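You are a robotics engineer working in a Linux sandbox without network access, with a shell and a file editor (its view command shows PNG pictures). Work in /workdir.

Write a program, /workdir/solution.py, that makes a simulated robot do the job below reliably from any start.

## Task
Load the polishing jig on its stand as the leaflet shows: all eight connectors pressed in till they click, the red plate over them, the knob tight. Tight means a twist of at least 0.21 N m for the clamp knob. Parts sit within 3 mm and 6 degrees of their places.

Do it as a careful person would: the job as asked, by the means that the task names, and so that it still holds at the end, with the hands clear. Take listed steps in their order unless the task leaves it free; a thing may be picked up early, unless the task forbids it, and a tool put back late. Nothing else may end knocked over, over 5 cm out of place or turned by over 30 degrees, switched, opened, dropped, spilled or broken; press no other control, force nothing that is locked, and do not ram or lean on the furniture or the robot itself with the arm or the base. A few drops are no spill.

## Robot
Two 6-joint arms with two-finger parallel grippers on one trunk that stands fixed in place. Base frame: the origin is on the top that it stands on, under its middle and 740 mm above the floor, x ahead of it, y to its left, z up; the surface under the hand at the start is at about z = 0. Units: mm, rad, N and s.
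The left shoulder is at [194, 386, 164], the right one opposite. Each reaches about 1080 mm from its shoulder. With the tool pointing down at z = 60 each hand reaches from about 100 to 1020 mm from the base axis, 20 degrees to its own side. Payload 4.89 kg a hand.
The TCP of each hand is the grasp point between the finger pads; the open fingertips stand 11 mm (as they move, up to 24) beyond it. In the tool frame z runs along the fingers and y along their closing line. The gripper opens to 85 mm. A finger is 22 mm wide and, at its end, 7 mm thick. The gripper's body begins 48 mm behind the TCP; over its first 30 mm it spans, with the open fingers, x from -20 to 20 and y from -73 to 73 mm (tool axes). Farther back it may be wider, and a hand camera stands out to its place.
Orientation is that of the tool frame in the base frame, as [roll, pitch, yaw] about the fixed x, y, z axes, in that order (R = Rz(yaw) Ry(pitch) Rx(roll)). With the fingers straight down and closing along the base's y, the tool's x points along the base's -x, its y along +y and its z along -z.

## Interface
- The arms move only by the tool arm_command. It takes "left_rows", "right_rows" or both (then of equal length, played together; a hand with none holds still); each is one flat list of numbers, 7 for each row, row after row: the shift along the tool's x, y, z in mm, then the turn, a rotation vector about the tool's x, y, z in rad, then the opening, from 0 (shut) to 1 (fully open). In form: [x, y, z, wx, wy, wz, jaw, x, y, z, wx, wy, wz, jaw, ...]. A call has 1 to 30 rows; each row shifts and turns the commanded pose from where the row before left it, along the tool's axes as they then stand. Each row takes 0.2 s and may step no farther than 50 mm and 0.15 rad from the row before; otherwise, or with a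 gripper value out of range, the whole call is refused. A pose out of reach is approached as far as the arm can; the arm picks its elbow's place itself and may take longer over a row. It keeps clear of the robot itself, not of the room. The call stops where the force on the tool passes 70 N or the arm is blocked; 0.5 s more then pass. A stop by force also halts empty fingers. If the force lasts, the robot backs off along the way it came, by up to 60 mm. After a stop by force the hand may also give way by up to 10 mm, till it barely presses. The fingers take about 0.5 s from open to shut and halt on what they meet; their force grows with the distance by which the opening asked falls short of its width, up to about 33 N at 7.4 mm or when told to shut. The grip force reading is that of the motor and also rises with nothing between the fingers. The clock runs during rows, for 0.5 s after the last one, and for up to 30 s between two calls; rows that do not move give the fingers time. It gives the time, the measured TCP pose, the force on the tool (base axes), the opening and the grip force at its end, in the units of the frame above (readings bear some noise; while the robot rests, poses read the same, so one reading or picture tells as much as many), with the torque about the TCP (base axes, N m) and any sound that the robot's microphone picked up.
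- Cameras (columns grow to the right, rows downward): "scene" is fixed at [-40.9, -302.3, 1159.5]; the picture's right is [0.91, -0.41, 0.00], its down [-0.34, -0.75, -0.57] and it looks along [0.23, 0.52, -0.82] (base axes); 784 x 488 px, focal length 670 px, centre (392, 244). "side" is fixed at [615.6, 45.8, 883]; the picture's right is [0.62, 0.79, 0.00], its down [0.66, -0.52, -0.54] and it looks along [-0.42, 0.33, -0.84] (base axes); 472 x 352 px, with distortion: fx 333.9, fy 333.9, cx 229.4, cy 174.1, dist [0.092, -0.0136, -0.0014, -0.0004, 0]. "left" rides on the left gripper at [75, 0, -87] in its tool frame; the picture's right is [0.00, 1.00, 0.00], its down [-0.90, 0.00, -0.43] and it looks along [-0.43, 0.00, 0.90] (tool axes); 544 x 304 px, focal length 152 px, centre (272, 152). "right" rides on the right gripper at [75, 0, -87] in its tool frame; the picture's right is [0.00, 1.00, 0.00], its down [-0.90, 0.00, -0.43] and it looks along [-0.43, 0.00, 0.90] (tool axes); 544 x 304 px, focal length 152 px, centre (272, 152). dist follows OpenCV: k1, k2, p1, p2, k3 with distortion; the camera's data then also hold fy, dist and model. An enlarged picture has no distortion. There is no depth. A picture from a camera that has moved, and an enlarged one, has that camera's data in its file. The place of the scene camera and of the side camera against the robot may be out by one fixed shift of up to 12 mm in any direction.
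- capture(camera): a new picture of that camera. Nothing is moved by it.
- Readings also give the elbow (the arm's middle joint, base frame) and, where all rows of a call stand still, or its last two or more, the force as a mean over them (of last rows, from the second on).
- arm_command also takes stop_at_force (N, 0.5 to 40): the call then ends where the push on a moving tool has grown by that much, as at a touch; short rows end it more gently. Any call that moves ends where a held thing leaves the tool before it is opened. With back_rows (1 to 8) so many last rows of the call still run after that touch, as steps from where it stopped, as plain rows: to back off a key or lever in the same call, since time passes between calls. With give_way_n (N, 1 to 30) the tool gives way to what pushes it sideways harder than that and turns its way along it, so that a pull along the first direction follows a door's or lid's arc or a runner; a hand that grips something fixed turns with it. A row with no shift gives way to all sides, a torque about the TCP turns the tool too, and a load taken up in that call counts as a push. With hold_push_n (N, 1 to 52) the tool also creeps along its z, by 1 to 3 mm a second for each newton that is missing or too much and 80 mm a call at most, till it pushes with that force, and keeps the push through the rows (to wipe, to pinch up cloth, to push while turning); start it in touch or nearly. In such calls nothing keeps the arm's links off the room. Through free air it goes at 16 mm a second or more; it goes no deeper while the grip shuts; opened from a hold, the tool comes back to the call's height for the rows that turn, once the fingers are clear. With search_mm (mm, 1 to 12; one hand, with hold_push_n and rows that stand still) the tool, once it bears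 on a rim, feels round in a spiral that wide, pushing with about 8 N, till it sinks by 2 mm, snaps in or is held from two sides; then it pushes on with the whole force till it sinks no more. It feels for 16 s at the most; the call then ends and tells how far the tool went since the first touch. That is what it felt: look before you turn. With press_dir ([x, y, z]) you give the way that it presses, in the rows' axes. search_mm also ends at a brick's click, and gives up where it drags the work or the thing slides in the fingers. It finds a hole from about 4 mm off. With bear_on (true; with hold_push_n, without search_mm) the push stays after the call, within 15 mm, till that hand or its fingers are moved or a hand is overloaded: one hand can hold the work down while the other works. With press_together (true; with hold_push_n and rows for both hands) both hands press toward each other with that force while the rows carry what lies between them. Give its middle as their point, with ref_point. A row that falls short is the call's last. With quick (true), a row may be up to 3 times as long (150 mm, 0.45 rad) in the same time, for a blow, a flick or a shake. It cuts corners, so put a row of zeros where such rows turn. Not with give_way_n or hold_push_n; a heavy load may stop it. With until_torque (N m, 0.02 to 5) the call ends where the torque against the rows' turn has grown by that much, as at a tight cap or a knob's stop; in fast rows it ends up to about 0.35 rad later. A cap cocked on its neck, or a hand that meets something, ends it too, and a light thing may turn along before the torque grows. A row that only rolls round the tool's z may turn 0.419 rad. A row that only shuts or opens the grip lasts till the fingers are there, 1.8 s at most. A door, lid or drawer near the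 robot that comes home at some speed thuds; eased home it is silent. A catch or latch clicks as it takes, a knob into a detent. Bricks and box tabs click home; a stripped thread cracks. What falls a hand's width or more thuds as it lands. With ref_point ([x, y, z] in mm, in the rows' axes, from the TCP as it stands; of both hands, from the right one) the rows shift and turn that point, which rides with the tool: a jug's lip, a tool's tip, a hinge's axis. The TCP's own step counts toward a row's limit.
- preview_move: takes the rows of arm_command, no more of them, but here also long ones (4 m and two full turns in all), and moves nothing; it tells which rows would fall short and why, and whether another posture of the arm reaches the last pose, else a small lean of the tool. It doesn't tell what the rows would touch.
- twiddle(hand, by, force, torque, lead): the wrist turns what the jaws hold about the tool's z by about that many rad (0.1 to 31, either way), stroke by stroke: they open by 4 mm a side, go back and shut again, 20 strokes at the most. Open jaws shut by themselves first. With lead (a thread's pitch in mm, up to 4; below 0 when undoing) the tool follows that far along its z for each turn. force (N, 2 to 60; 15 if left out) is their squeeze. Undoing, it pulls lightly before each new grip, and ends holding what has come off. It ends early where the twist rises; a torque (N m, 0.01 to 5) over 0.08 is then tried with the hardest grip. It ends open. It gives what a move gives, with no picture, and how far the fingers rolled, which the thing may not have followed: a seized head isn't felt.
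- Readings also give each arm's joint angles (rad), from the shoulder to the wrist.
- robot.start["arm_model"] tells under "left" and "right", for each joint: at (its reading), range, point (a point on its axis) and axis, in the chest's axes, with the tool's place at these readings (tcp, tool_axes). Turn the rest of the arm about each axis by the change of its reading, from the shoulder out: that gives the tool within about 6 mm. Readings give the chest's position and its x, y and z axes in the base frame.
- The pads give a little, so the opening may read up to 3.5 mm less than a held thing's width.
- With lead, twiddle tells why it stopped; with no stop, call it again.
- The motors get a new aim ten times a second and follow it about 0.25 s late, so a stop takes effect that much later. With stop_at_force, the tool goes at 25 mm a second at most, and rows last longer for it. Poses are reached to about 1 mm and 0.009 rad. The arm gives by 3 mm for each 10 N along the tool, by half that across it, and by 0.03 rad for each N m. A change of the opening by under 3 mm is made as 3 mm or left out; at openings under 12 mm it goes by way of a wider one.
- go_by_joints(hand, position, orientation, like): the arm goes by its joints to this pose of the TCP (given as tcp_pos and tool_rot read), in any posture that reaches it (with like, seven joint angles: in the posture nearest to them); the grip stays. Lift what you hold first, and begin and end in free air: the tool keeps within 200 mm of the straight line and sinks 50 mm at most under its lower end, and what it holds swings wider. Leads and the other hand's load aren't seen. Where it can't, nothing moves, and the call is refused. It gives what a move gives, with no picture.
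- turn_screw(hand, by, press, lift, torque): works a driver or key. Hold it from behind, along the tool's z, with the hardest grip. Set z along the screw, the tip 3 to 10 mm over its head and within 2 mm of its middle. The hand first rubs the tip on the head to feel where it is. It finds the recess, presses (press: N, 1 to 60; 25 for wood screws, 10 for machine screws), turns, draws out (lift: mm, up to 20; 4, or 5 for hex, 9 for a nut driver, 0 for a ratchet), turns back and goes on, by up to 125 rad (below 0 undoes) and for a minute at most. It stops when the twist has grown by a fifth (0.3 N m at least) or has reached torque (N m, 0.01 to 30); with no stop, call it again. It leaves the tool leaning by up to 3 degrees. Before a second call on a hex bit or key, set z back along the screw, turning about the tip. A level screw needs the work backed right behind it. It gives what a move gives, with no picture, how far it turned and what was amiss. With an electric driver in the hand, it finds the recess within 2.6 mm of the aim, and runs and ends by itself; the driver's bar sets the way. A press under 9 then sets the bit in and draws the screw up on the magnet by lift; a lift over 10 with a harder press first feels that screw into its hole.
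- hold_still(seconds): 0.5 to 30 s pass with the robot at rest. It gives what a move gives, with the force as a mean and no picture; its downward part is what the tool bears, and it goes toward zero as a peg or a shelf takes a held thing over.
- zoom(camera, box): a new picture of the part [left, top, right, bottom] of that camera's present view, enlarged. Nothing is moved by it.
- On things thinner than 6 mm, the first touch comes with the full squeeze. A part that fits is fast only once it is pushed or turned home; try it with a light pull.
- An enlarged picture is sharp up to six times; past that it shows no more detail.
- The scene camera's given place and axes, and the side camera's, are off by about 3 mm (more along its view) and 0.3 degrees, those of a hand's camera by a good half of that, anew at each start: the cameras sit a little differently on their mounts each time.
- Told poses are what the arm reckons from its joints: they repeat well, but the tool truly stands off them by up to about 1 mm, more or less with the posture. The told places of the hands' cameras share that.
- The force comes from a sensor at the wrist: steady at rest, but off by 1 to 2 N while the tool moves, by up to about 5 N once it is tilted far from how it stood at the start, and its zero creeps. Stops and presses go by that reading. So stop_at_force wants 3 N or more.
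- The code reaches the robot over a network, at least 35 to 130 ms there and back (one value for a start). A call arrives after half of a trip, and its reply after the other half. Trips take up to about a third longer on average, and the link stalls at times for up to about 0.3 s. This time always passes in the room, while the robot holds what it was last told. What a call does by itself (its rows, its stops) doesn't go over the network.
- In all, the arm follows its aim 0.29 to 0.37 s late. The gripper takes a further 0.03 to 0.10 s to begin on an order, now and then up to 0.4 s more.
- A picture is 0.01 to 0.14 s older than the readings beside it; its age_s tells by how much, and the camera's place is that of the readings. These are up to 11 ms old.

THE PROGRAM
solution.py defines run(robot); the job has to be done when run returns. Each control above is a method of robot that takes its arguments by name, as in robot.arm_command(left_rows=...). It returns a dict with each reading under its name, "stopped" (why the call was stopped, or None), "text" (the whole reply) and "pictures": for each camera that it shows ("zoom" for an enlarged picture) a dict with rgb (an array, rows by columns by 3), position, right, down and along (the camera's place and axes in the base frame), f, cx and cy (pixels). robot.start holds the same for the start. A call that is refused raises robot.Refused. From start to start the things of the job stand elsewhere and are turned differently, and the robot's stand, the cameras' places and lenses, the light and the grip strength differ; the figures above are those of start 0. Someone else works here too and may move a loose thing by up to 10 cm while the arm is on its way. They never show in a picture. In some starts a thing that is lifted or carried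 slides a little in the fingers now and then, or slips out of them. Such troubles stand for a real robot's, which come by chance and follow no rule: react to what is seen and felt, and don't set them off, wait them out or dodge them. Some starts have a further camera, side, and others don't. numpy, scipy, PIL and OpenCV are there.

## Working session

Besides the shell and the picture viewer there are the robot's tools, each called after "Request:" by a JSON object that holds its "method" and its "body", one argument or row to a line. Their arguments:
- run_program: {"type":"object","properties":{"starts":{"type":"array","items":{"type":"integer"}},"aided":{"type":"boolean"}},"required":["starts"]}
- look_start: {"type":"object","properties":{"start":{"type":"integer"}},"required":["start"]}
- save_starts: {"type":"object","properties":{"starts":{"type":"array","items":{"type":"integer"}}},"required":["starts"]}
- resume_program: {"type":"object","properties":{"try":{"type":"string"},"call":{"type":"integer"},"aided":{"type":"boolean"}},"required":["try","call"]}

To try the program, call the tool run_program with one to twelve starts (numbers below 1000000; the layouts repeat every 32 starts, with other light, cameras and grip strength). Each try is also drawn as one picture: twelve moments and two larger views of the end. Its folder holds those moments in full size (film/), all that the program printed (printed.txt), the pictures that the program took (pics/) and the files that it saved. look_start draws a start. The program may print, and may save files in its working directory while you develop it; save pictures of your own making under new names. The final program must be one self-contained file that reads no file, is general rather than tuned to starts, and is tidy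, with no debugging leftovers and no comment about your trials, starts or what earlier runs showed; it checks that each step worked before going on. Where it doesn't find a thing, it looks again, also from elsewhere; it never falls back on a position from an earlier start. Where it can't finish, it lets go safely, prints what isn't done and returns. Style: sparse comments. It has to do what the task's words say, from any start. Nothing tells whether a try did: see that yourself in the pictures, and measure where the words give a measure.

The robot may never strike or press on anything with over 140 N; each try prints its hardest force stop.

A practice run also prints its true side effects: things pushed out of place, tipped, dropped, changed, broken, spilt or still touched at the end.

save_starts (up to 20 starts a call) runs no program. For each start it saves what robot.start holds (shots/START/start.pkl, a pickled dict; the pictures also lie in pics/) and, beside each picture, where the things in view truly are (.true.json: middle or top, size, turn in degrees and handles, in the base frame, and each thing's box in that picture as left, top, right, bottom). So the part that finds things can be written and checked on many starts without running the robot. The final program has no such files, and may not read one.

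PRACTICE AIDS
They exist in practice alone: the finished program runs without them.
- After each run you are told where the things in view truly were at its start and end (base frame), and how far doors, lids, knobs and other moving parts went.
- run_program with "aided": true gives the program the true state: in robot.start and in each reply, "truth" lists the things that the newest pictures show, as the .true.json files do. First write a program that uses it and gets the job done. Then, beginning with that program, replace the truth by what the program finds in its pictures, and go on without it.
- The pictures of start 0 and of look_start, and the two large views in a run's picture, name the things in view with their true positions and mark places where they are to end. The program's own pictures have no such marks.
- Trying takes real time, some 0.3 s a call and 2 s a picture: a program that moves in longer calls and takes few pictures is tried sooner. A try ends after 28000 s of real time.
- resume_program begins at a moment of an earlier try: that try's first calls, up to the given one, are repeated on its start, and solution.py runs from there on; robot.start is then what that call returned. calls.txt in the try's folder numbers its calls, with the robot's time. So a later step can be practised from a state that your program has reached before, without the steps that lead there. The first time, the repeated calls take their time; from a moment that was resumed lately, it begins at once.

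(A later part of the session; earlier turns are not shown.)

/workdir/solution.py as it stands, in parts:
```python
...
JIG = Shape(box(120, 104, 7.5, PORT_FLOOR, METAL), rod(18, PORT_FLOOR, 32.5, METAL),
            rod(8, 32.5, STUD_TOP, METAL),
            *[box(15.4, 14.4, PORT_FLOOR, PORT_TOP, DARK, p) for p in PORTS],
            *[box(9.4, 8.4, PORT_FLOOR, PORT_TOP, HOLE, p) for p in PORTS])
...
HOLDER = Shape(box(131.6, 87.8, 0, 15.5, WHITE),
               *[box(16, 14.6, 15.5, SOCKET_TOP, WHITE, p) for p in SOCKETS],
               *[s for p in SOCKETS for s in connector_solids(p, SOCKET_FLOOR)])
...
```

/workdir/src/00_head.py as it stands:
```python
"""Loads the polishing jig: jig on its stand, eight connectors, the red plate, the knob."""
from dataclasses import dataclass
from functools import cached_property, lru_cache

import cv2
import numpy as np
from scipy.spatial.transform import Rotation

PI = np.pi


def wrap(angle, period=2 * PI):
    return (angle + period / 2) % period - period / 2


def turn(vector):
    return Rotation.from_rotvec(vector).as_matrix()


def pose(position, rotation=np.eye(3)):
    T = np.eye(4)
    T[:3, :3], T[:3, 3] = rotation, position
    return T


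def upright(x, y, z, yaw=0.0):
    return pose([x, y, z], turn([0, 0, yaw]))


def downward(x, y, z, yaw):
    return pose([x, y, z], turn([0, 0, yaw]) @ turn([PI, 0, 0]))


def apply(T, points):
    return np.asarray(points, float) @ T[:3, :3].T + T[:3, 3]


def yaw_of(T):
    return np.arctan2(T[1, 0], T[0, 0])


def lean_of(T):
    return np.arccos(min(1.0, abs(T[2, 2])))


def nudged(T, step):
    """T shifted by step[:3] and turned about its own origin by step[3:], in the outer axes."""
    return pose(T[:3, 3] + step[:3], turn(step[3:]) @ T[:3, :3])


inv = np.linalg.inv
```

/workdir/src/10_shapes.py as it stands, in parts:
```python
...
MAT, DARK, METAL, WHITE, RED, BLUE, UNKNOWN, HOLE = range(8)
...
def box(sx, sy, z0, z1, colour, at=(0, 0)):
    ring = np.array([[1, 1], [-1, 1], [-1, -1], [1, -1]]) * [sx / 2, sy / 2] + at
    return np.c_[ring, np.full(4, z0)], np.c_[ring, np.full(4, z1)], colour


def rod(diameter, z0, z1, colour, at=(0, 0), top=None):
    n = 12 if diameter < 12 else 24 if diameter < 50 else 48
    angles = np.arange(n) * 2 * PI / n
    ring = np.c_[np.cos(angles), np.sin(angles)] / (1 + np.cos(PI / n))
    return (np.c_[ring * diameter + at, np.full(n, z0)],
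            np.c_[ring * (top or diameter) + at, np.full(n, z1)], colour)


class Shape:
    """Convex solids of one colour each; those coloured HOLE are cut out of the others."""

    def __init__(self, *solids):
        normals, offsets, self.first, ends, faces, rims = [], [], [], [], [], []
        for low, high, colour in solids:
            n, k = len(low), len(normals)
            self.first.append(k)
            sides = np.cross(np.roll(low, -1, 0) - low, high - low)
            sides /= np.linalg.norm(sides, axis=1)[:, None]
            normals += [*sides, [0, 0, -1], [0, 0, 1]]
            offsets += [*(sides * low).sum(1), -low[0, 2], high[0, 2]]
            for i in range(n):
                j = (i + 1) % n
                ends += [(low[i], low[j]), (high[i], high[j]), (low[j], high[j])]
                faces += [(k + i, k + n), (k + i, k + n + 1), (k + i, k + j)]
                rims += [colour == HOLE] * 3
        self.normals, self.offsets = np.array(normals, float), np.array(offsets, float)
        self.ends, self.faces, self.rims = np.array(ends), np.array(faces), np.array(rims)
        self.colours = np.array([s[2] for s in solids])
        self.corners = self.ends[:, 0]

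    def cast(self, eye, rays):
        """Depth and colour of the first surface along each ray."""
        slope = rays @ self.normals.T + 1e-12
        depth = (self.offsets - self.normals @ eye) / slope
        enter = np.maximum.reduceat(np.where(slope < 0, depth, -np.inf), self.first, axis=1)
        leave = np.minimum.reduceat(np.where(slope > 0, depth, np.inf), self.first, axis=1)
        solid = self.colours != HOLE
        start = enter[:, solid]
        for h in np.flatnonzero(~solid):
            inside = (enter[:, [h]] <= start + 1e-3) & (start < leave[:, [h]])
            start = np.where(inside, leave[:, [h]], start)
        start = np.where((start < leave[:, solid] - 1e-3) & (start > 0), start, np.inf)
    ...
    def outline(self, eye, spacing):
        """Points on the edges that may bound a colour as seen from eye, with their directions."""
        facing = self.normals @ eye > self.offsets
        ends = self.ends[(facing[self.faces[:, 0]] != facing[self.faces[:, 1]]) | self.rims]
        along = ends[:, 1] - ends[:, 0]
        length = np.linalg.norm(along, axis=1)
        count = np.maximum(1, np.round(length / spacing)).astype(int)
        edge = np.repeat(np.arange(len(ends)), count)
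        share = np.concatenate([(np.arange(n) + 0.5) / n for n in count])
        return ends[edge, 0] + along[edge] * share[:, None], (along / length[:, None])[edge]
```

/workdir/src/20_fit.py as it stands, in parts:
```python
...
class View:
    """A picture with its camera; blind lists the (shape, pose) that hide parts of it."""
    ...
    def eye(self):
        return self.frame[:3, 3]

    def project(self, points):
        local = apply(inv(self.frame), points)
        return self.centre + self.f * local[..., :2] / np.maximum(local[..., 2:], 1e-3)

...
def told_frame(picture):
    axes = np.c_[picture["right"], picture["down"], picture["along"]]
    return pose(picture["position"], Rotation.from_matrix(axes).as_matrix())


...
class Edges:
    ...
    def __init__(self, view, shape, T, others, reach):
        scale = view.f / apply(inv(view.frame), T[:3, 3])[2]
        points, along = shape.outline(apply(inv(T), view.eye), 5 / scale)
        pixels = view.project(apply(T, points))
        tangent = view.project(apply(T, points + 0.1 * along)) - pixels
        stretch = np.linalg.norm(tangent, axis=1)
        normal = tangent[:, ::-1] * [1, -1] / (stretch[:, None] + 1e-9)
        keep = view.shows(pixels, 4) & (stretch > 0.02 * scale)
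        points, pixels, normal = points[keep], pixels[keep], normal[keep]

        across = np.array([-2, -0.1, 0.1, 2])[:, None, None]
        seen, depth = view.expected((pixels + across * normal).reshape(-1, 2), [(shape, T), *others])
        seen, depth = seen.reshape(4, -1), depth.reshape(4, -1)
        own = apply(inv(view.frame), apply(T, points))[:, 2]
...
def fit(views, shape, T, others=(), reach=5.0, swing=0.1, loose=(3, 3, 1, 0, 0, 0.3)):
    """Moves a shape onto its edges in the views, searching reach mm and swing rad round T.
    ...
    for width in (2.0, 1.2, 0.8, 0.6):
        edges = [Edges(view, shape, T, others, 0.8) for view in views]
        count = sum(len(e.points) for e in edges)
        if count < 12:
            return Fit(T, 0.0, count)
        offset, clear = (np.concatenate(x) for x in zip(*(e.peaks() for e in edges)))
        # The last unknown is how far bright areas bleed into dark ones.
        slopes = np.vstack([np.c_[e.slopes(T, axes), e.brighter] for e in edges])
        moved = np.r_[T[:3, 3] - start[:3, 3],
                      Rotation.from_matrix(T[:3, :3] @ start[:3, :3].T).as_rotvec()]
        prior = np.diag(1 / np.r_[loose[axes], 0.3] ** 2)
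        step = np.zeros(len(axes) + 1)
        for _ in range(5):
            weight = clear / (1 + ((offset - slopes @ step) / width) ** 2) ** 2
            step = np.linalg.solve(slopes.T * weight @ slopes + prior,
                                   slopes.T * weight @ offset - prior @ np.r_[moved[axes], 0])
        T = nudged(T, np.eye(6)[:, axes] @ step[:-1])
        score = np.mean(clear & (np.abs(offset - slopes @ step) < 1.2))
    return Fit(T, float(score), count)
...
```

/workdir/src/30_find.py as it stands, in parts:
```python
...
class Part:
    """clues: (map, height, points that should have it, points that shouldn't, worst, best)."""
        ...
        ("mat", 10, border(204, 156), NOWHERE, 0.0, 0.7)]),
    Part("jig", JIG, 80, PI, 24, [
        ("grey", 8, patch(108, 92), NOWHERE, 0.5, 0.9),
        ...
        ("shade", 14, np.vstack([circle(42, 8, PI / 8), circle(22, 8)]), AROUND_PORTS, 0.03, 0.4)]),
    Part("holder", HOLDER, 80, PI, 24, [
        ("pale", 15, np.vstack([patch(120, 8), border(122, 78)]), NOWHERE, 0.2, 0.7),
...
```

View /workdir/out/a.png

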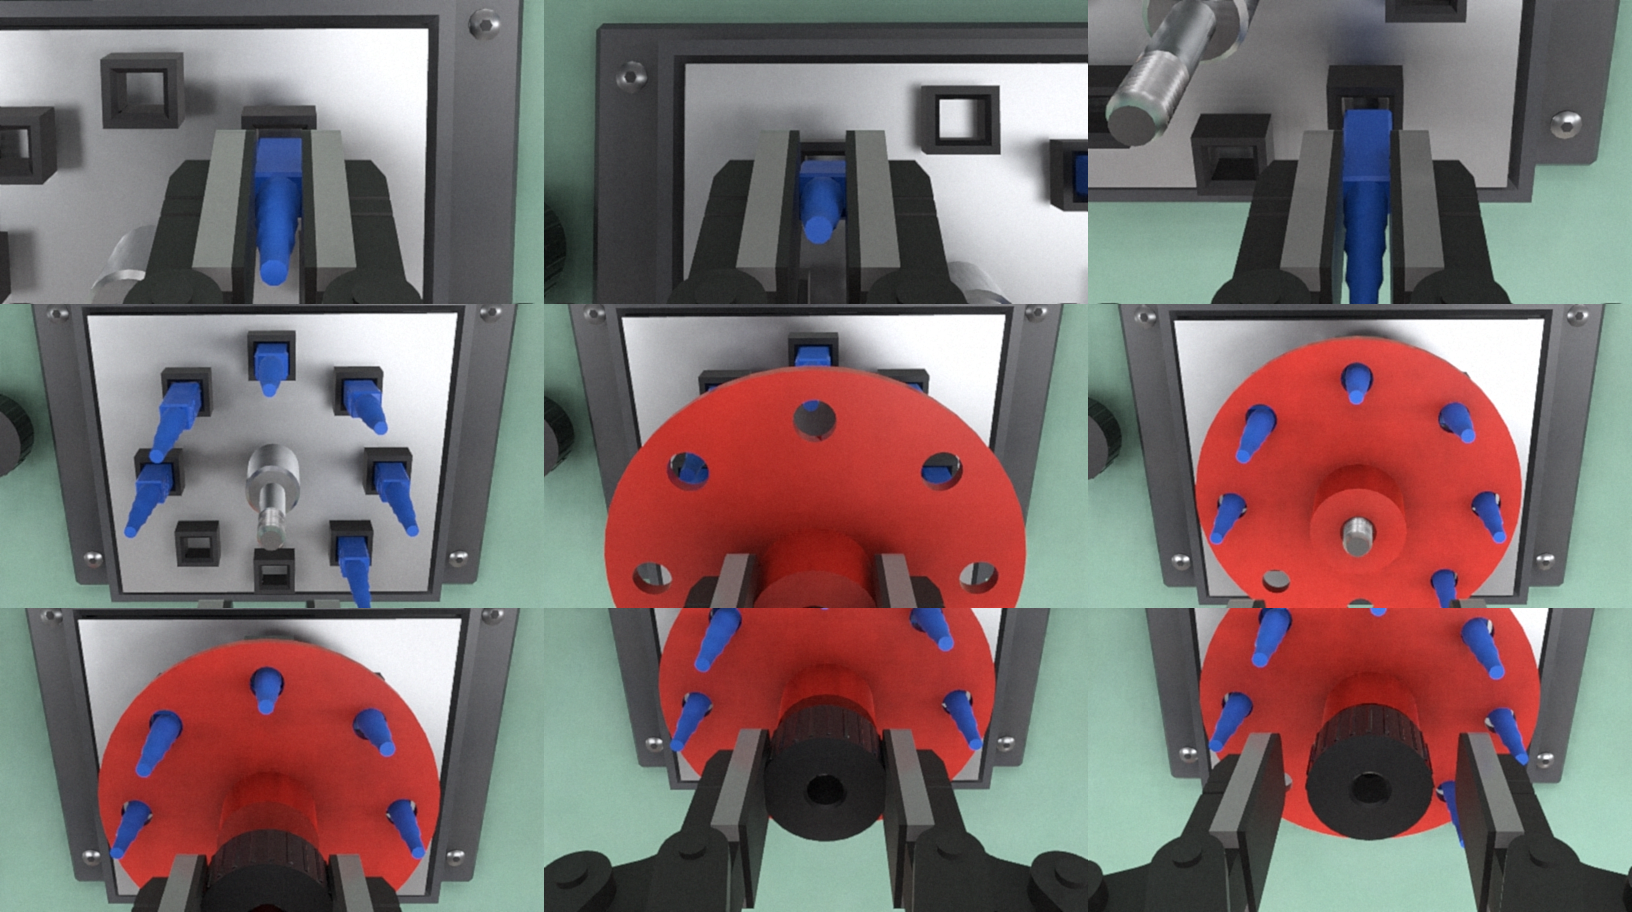

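```bash
cd /workdir; python3 - <<'E'
s=open('src/00_head.py').read()
a=s.index('def downward'); b=s.index('def apply')
s=s[:a]+'''def downward(x, y, z, yaw, lean=0.0):
    """A tool pose with the fingers down, then leant about their closing line, camera side up."""
    return pose([x, y, z], turn([0, 0, yaw]) @ turn([PI, 0, 0]) @ turn([0, lean, 0]))


def angles_of(tool):
    return np.arctan2(tool[0, 1], -tool[1, 1]), np.arctan2(tool[2, 0], -tool[2, 2])


'''+s[b:]
s=s.replace('def lean_of','def tilt_of')
s=s.replace('''inv = np.linalg.inv''','''def shifted(T, x=0.0, y=0.0, z=0.0):
    return pose(T[:3, 3] + [x, y, z], T[:3, :3])


def step_between(A, B):
    return np.r_[B[:3, 3] - A[:3, 3], Rotation.from_matrix(B[:3, :3] @ A[:3, :3].T).as_rotvec()]


def gap(A, B):
    return norm(A[:2, 3] - B[:2, 3])


class Failed(Exception):
    pass''').replace('PI = np.pi\n','PI = np.pi\ninv, norm = np.linalg.inv, np.linalg.norm\n')
open('src/00_head.py','w').write(s)

s=open('src/10_shapes.py').read()
s=s.replace('np.linalg.norm','norm')
s=s.replace('''        self.corners = self.ends[:, 0]
''','''        self.corners = self.ends[:, 0]

    @cached_property
    def skeleton(self):
        """Points along the edges, about 2 mm apart."""
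        points = spread(self.ends[~self.rims], 2)[0]
        return points[np.unique(np.rint(points / 1.5), axis=0, return_index=True)[1]]

    def distance(self, points):
        """How near the nearest of the points comes; below 0 inside."""
        outside = np.maximum.reduceat(self.normals @ points.T - self.offsets[:, None], self.first)
        return outside[self.colours != HOLE].min(initial=np.inf)
''')
a=s.index('        ends = self.ends[(facing')
s=s[:a]+'''        turning = facing[self.faces[:, 0]] != facing[self.faces[:, 1]]
        return spread(self.ends[turning | self.rims], spacing)
'''
s=s.replace('''class Shape:''','''def spread(ends, spacing):
    along = ends[:, 1] - ends[:, 0]
    length = norm(along, axis=1)
    count = np.maximum(1, np.round(length / spacing)).astype(int)
    edge = np.repeat(np.arange(len(ends)), count)
    share = np.concatenate([(np.arange(n) + 0.5) / n for n in count])
    return ends[edge, 0] + along[edge] * share[:, None], (along / length[:, None])[edge]


class Shape:''')
open('src/10_shapes.py','w').write(s)
for f in ('src/20_fit.py','src/30_find.py'):
    s=open(f).read().replace('np.linalg.norm','norm')
    s=s.replace('''        moved = np.r_[T[:3, 3] - start[:3, 3],
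                      Rotation.from_matrix(T[:3, :3] @ start[:3, :3].T).as_rotvec()]
''','''        moved = step_between(start, T)
''')
    s=s.replace('Part("jig", JIG,','Part("jig", jig_with(()),').replace('Part("holder", HOLDER,','Part("holder", holder_with(EIGHT),')
    open(f,'w').write(s)
E
cat > src/15_parts.py <<'E'


# ---------------------------------------------------------------- the parts

EIGHT = tuple(range(8))
PORTS = [(40 * np.cos(k * PI / 4), 40 * np.sin(k * PI / 4)) for k in EIGHT]
SOCKETS = [(x, y) for y in (24, -24) for x in (-45, -15, 15, 45)]
STAND_FLOOR, STAND_TOP = 22.0, 30.3
PORT_FLOOR, PORT_TOP, POST_TOP, STUD_TOP = 8.0, 18.0, 33.0, 69.0
SOCKET_FLOOR, SOCKET_TOP = 16.0, 25.0
BODY, CONNECTOR_LENGTH = 25.0, 55.0
HUB_TOP, KNOB_TOP, PITCH = 22.0, 20.0, 1.25


def connector_solids(at=(0, 0), z=0.0):
    return [box(9, 7.7, z, z + BODY, BLUE, at),
            rod(7.7, z + BODY, z + CONNECTOR_LENGTH, BLUE, at, top=3.4)]


@lru_cache
def jig_with(filled):
    # The jig's polished sides mirror the mat, so only its top face makes an outline.
    return Shape(box(120, 104, 7.5, PORT_FLOOR, METAL), rod(18, PORT_FLOOR, POST_TOP, METAL),
                 rod(8, POST_TOP, STUD_TOP, METAL),
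                 *[box(15.4, 14.4, PORT_FLOOR, PORT_TOP, DARK, p) for p in PORTS],
                 *[box(9.4, 8.4, PORT_FLOOR, PORT_TOP, HOLE, PORTS[k]) for k in EIGHT if k not in filled],
                 *[solid for k in filled for solid in connector_solids(PORTS[k], PORT_FLOOR)])


@lru_cache
def holder_with(filled):
    return Shape(box(131.6, 87.8, 0, 15.5, WHITE),
                 *[box(16, 14.6, 15.5, SOCKET_TOP, WHITE, p) for p in SOCKETS],
                 *[solid for k in filled for solid in connector_solids(SOCKETS[k], SOCKET_FLOOR)])


STAND = Shape(box(175.3, 126.6, 0, 6, DARK), box(131.4, 115.6, 6, STAND_TOP, DARK),
              box(121.2, 105.2, STAND_FLOOR, STAND_TOP, HOLE))
PLATE = Shape(rod(102, 0, 4.2, RED), rod(28, 4.2, HUB_TOP, RED),
              *[rod(9.8, 0, 4.2, HOLE, p) for p in PORTS])
KNOB = Shape(rod(29.6, 5.3, KNOB_TOP, DARK), rod(20, 0, 5.3, DARK))
CONNECTOR = Shape(*connector_solids())
E
cat > src/40_hand.py <<'E'


# ---------------------------------------------------------------- the gripper

FULL_OPENING = 85.0
CAMERA_MOUNT = pose([75, 0, -87.4], turn([0, -np.arcsin(0.4303), 0]) @ turn([0, 0, PI / 2]))
# The gripper's solids are outlines in the tool's y and z, drawn out along its x.
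SIDEWAYS = pose([0, 0, 0], np.array([[0, 0, 1], [1, 0, 0], [0, 1, 0]]))


def fingertips(opening):
    """How far the fingertips stand beyond the TCP."""
    return np.sqrt(57.15 ** 2 - (opening / 2 - 4.9) ** 2) - 32.6


def slab(outline, low, high, colour=UNKNOWN):
    ring = cv2.convexHull(np.array(outline, np.float32))[:, 0].astype(float)
    return (*(np.c_[ring, np.full(len(ring), z)] for z in (low, high)), colour)


@lru_cache
def gripper(opening):
    y, z = opening / 2, fingertips(opening)
    knuckle = (62 + opening / 15, -61 - opening / 4)
    finger = [([(y, z), (y + 7, z), (y + 7, z - 37), (y, z - 37)], 11),
              ([(y + 7, z - 6), (y + 13, z - 6), (y + 13, z - 37), (y + 7, z - 37)], 7.5),
              ([(y + 1, z - 37), (y + 13, z - 37), (y + 27, z - 43), (y + 31, z - 52), (y + 1, z - 52)], 14),
              ([(y + 30, z - 47), (y + 20, z - 52), (30, -90), knuckle, (knuckle[0], -92)], 14),
              ([(y + 2, z - 39), (y + 14, z - 39), (20, -80), (7, -80)], 18)]
    palm = slab([(-20, -46), (20, -46), (41, -72), (38, -90), (-38, -90), (-41, -72)], -20, 20)
    return Shape(palm, box(80, 200, -40, 40, UNKNOWN, (0, -185)), box(56, 55, 40, 100, UNKNOWN, (0, -102)),
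                 *[slab(np.multiply(outline, [side, 1]), -half, half)
                   for outline, half in finger for side in (1, -1)])


def pad_faces(opening):
    """The finger pads as the camera sees them, with the closing line as the shape's z."""
    tip, inner = fingertips(opening), opening / 2
    arc = 5 * np.array([[1, 0], [0.87, 0.5], [0.5, 0.87], [0, 1]]) + [6, tip - 5]
    outline = [*arc, *arc * [-1, 1], (11, tip - 37), (-11, tip - 37)]
    return Shape(*[slab(outline, z, z + 6.5, DARK) for z in (inner, -inner - 6.5)],
                 *[box(22, 30, z, z + 24, UNKNOWN, (0, tip - 21)) for z in (inner + 6.5, -inner - 30.5)])


def clearance(tool, opening, things):
    """The least gap between the gripper and the things or the bench."""
    body, frame = gripper(opening), tool @ SIDEWAYS
    corners = apply(frame, body.corners)
    least = corners[:, 2].min()
    for shape, T in things:
        if gap(T, tool) < 250:
            least = min(least, body.distance(apply(inv(frame) @ T, shape.skeleton)),
                        shape.distance(apply(inv(T), corners[corners[:, 2] < 95])))
    return least


# ---------------------------------------------------------------- one arm

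WRIST_OFFSET, WRIST_LINK, TOOL_LENGTH, STRETCHED = 134.0, 100.0, 242.0, 817.0
GIVE = np.array([0.15, 0.15, 0.33])
HIGH = 320.0


class Hand:
    def __init__(self, robot, name):
        self.robot, self.name = robot, name
        model = robot.start["arm_model"][name]
        self.shoulder = np.array(model["point"][0]) + robot.start["chest position"]
        self.outward = np.sign(self.shoulder[1])
        self.lens = robot.start["pictures"][name]
        self.mount, self.calibrated, self.camera_errors = CAMERA_MOUNT, False, []
        self.sounds = []
        self.read(robot.start)
        self.aim, self.jaw, self.parked = self.tcp, FULL_OPENING, False

    def read(self, reply):
        rotation = Rotation.from_euler("xyz", reply[self.name + "_tool_rot"]).as_matrix()
        self.tcp = pose(reply[self.name + "_tcp_pos"], rotation)
        self.force = np.array(reply.get(self.name + "_mean force", reply[self.name + "_force"]))
        self.torque = np.array(reply[self.name + "_ft_torque"])
        self.opening = reply[self.name + "_opening"]
        self.sounds += [str(reply["heard"])] if reply.get("heard") else []
        return reply

    # Reach

    def bearing(self, point):
        x, y = point[:2] - self.shoulder[:2]
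        return wrap(np.arctan2(y, x) - self.outward * PI / 4) + self.outward * PI / 4

    def posture(self, T):
        """The wrist's distance and direction from the base, the arm's span and the last joint's angle."""
        wrist = T[:3, 3] - TOOL_LENGTH * T[:3, 2]
        radius = max(norm(wrist[:2] - self.shoulder[:2]), WRIST_OFFSET)
        out = np.sqrt(radius ** 2 - WRIST_OFFSET ** 2)
        azimuth = self.bearing(wrist) + self.outward * np.arcsin(WRIST_OFFSET / radius)
        ahead = np.array([np.cos(azimuth), np.sin(azimuth), 0])
        link = T[:3, 2] @ ahead * np.array([0, 0, 1]) - T[2, 2] * ahead
        link /= norm(link)
        span = np.hypot(out - WRIST_LINK * link @ ahead, wrist[2] - self.shoulder[2] - WRIST_LINK * link[2])
        return out, azimuth, span, np.arctan2(link @ T[:3, 1], -link @ T[:3, 0])

    def strain(self, T):
        """How awkward a pose is for this arm; infinite where it is surely out of reach."""
        out, _, span, roll = self.posture(T)
        if out < 110 or span > STRETCHED - 6 or abs(roll) > 2.9:
            return np.inf
        cramped = 190 + 15 * np.cos(roll) + max(0, 75 - T[2, 3]) - out
        return (max(0, cramped) / 70) ** 2 + (max(0, span - 770) / 100) ** 2 + 0.01 * abs(roll)

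    def route(self, A, B, keep_out=240.0, height=0.0):
        """Level waypoints from A to B that go round the base and keep the last joint in its range."""
        (yaw_a, lean_a), (yaw_b, lean_b) = angles_of(A), angles_of(B)
        (_, azimuth_a, _, roll_a), (_, azimuth_b, _, roll_b) = self.posture(A), self.posture(B)
        twist = azimuth_b - azimuth_a - roll_b + roll_a
        twist += wrap(yaw_b - yaw_a - twist)
        a, b = A[:2, 3] - self.shoulder[:2], B[:2, 3] - self.shoulder[:2]
        first, sweep = self.bearing(A[:3, 3]), self.bearing(B[:3, 3]) - self.bearing(A[:3, 3])
        z = max(A[2, 3], B[2, 3], height)
        count = int(min(20, 1 + max(norm(a - b) / 60, abs(twist) / 0.4, abs(sweep) / 0.25)))
        path = [shifted(A, z=z - A[2, 3])]
        for t in np.arange(1, count) / count:
            point = a + t * (b - a)
            bearing = first + t * sweep if abs(sweep) > 2 else first + wrap(np.arctan2(*point[::-1]) - first)
            away = np.array([np.cos(bearing), np.sin(bearing)])
            T = downward(*self.shoulder[:2] + norm(point) * away, z,
                         yaw_a + bearing - first + t * (twist - sweep), lean_a + t * (lean_b - lean_a))
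            radius = (T[:2, 3] - TOOL_LENGTH * T[:2, 2] - self.shoulder[:2]) @ away
            path.append(shifted(T, *away * (np.clip(radius, keep_out, 940 - z / 2) - radius)))
        return path + [shifted(B, z=z - B[2, 3]), B]

    def way_to(self, B, then=()):
        """A route that the arm can follow to B and on through the further poses, or None."""
        for keep_out, height in ((240, 0), (320, 0), (280, HIGH)):
            path = self.route(self.aim, B, keep_out, height)
            rows = np.ravel(self.rows([*path, *then], 1e4, 1.5)).tolist()
            short = re.findall(r"row (\d+)", self.robot.preview_move(**{self.name + "_rows": rows})["text"])
            if not short:
                return path
            if max(map(int, short)) >= len(path):
                break
        return None

    # Moves

    def rows(self, path, step, swing):
        rows, last = [], self.aim
        for T in path:
            change, first = step_between(last, T), last
            n = int(max(norm(change[:3]) / step, norm(change[3:]) / swing)) + 1
            for i in range(1, n + 1):
                following = nudged(first, change * i / n)
                rows.append([*step_between(np.eye(4), inv(last) @ following), self.jaw / FULL_OPENING])
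                last = following
        return rows

    def play(self, path, step=40.0, swing=0.14, **options):
        """Commands the poses in turn, whatever the tool meets; False if the call was stopped."""
        rows = self.rows(path, step, swing)
        for i in range(0, len(rows), 30):
            flat = np.ravel(rows[i:i + 30]).tolist()
            if self.read(self.robot.arm_command(**{self.name + "_rows": flat}, **options))["stopped"]:
                self.aim = self.tcp
                return False
        self.aim = path[-1]
        return True

    def move(self, *path, **options):
        """Goes through the poses in free air; False if it didn't arrive."""
        self.parked = False
        self.play(path, **options)
        miss = step_between(path[-1], self.tcp)
        arrived = norm(miss[:3]) < 2.5 and norm(miss[3:]) < 0.03
        self.aim = nudged(path[-1], 0.4 * miss) if arrived else self.tcp
        return arrived

    def go(self, B):
        for _ in range(3):
            path = self.way_to(B)
            if path and self.move(*path):
                return
        raise Failed(f"the {self.name} arm can't get to its place")

    def rise(self, height, step=25.0):
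        self.move(shifted(self.aim, z=max(0, height - self.aim[2, 3])), step=step)

    def park(self):
        if not self.parked:
            bearing = self.outward * 2.3
            x, y = self.shoulder[:2] + 300 * np.array([np.cos(bearing), np.sin(bearing)])
            self.go(downward(x, y, HIGH, bearing + PI))
            self.parked = True

    def grip(self, opening):
        self.jaw = float(opening)
        self.play([self.aim])

    def rest(self):
        self.read(self.robot.hold_still(seconds=0.5))

    def press(self, goal, force, lead=4.0):
        """Lowers the tool to goal, pushing with up to that force; gives the height that is left."""
        give = self.tcp[:3, :3] * GIVE @ self.tcp[:3, :3].T
        zero, stalls = self.force, 0
        for _ in range(60):
            left, push = self.tcp[2, 3] - goal[2, 3], max(0, self.force[2] - zero[2])
            if stalls == 2 or left < -5:
                break
            more = min(force, push + lead / give[2, 2]) - push
            self.play([shifted(goal, *-push * give[:2, 2], left - (push + more) * give[2, 2])], step=2)
            stuck = self.tcp[2, 3] - goal[2, 3] > left - 0.3 and self.force[2] - zero[2] > 0.7 * force
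            stalls = stalls + 1 if stuck else 0
        self.play([shifted(goal, z=self.tcp[2, 3] - goal[2, 3])], step=3)
        return self.tcp[2, 3] - goal[2, 3]

    # Pictures

    def look(self, points=None):
        """A picture from the hand, enlarged to the given points if any."""
        self.rest()
        if points is None:
            picture = self.robot.capture(camera=self.name)["pictures"][self.name]
        else:
            whole = View(self.lens, self.tcp @ self.mount)
            pixels = np.clip(whole.project(points), 0, whole.size)
            share = (np.ptp(pixels, axis=0) + 8) / whole.size
            half = whole.size / 2 * np.clip(share.max(), 1 / 6, 1)
            middle = np.clip((pixels.min(0) + pixels.max(0)) / 2, half, whole.size - half)
            crop = [int(round(v)) for v in (*(middle - half), *(middle + half))]
            picture = self.robot.zoom(camera=self.name, box=crop)["pictures"]["zoom"]
        # The camera's told pose is steadier than the tool's, but off it by a fixed amount.
        told = told_frame(picture)
        self.camera_errors.append(step_between(told, self.tcp @ CAMERA_MOUNT))
        self.tcp = nudged(told, np.median(self.camera_errors, 0)) @ inv(CAMERA_MOUNT)
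        return View(picture, self.tcp @ self.mount, [(gripper(round(self.opening)), self.tcp @ SIDEWAYS)])

    def calibrate(self):
        """Finds how the camera sits on the hand from where it sees the open fingers."""
        self.grip(FULL_OPENING)
        view = self.look(apply(self.tcp, [[11, 54, 18], [11, -54, -20], [-11, 0, 0]]))
        view.blind = []
        pads, T = pad_faces(self.opening), self.tcp @ pose([0, 0, 0], turn([PI / 2, 0, 0]))
        loose = (3, 3, 3, 0, 0, 0)
        tries = [fit([view], pads, shifted(T, z=z), (), 6, 0, loose) for z in (-4, -2, 0, 2, 4)]
        best = fit([view], pads, max(tries, key=lambda f: f.score).T, (), 0, 0, loose)
        self.calibrated = best.score > 0.85
        if self.calibrated:
            self.mount = pose(-apply(inv(self.tcp), best.T[:3, 3])) @ self.mount
E
sed -i 's/^from dataclasses/import re\nfrom dataclasses/' src/00_head.py
python3 - <<'E'
import sys; sys.path.insert(0,'/workdir/tools')
from lib import *
class R: pass
for s in (0,1,5):
    r=R(); r.start=pickle.load(open(f'/workdir/shots/{s}/start.pkl','rb'))
    for n in('left','right'):
        h=Hand(r,n); print(np.array(h.posture(h.tcp)),r.start[n+'_joint angles'],h.shoulder)
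J=upright(0,0,22,0)
t=time.time()
for a in (0,.2,.4,.6):
  for k in range(3):
    G=downward(*PORTS[k],52,PI/2,a)@pose([0,0,-18.5]); G2=downward(*PORTS[k],52,0,a)@pose([0,0,-18.5])
    print(a,k,*[round(clearance(g,w,[(jig_with(tuple(i for i in EIGHT if i!=k)),J),(STAND,upright(0,0,0))]),1) for g in (G,G2) for w in(9,16)])
print((time.time()-t)/48,len(jig_with(EIGHT).skeleton),len(STAND.skeleton))
E
grep -h -m3 "short" runs/00[6-8]*/log.txt runs/00[6-8]*/printed.txt | cut -c1-500 | head -5
```

```text
[386.31   1.32 446.91   1.33] [-1.325, -0.237, 0.0, 1.988, 1.752, 1.573, -1.325] [ 60.  420.  164.1]
[616.43   0.65 625.16   0.65] [0.648, 0.305, 0.0, 1.4, 1.705, 1.571, 0.648] [  60.  -420.   164.1]
[602.92  -0.62 629.51  -0.62] [0.62, 0.267, 0.0, 1.384, 1.651, 1.571, 0.62] [ 60.  419.9 164.1]
[439.99  -0.6  511.69  -0.6 ] [-0.602, -0.117, 0.0, 1.789, 1.674, 1.569, -0.602] [  60.  -420.1  164.1]
[420.78   1.28 480.29   1.28] [-1.276, -0.157, 0.0, 1.887, 1.73, 1.571, -1.274] [ 60.1 420.  164.1]
[587.79   0.59 615.92   0.59] [0.59, 0.232, 0.0, 1.433, 1.665, 1.571, 0.59] [  60.1 -420.   164.1]
0 0 2.5 0.3 1.7 0.4
0 1 1.7 0.4 1.7 0.4
0 2 1.7 0.4 2.5 0.3
0.2 0 1.6 0.5 0.1 -1.2
0.2 1 1.6 1.6 1.6 1.6
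0.2 2 0.1 -1.2 1.6 0.5
0.4 0 -5.8 -3.9 -0.3 -1.6
0.4 1 -5.8 -4.9 -5.8 -4.9
0.4 2 -0.3 -1.6 -5.8 -3.7
0.6 0 -7.1 -5.0 -0.6 -1.0
0.6 1 -7.3 -6.4 -7.3 -6.4
0.6 2 -0.6 -1.0 -7.3 -5.0
0.005859822034835815 3499 1152
{'text': "left hand would fall short: row 1 (row 1: the arm would meet the robot's body; short by 69.0 mm and 0.0 rad; no clear posture reaches the last pose from here; it does with the tool turned by [0.0, 0.524, 0.0] rad about the base axes)", 'left hand would fall short': "row 1 (row 1: the arm would meet the robot's body; short by 69.0 mm and 0.0 rad; no clear posture reaches the last pose from here; it does with the tool turned by [0.0, 0.524, 0.0] rad about the base axes)"} 0.2995176315307
left hand would fall short: row 1 (row 1: the arm would meet the robot's body; short by 165.0 mm and 0.0 rad; no clear posture reaches the last pose from here)
mast 35 250:231 200:159 every row is in reach every row is in reach 50:89 0:110 left hand would fall short: row 2, 3 (row 2: the arm would m left hand would fall short: row 2, 3 (row 2: the arm would m
mast 150 250:181 every row is in reach every row is in reach every row is in reach left hand would fall short: row 2, 3 (row 2: the arm would m left hand would fall short: row 2, 3 (row 2: the arm would m left hand would fall short: row 2, 3 (row 2: the arm would m left hand would fall short: row 2, 3 (row 2: the arm would m
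mast 320 every row is in reach every row is in reach every row is in reach every row is in reach 50:-39 left hand would fall short: row 2, 3 (row 2: the arm would m left hand would fall short: row 2, 3 (row 2: the arm would m left hand would fall short: row 2, 3 (row 2: the arm would m
```

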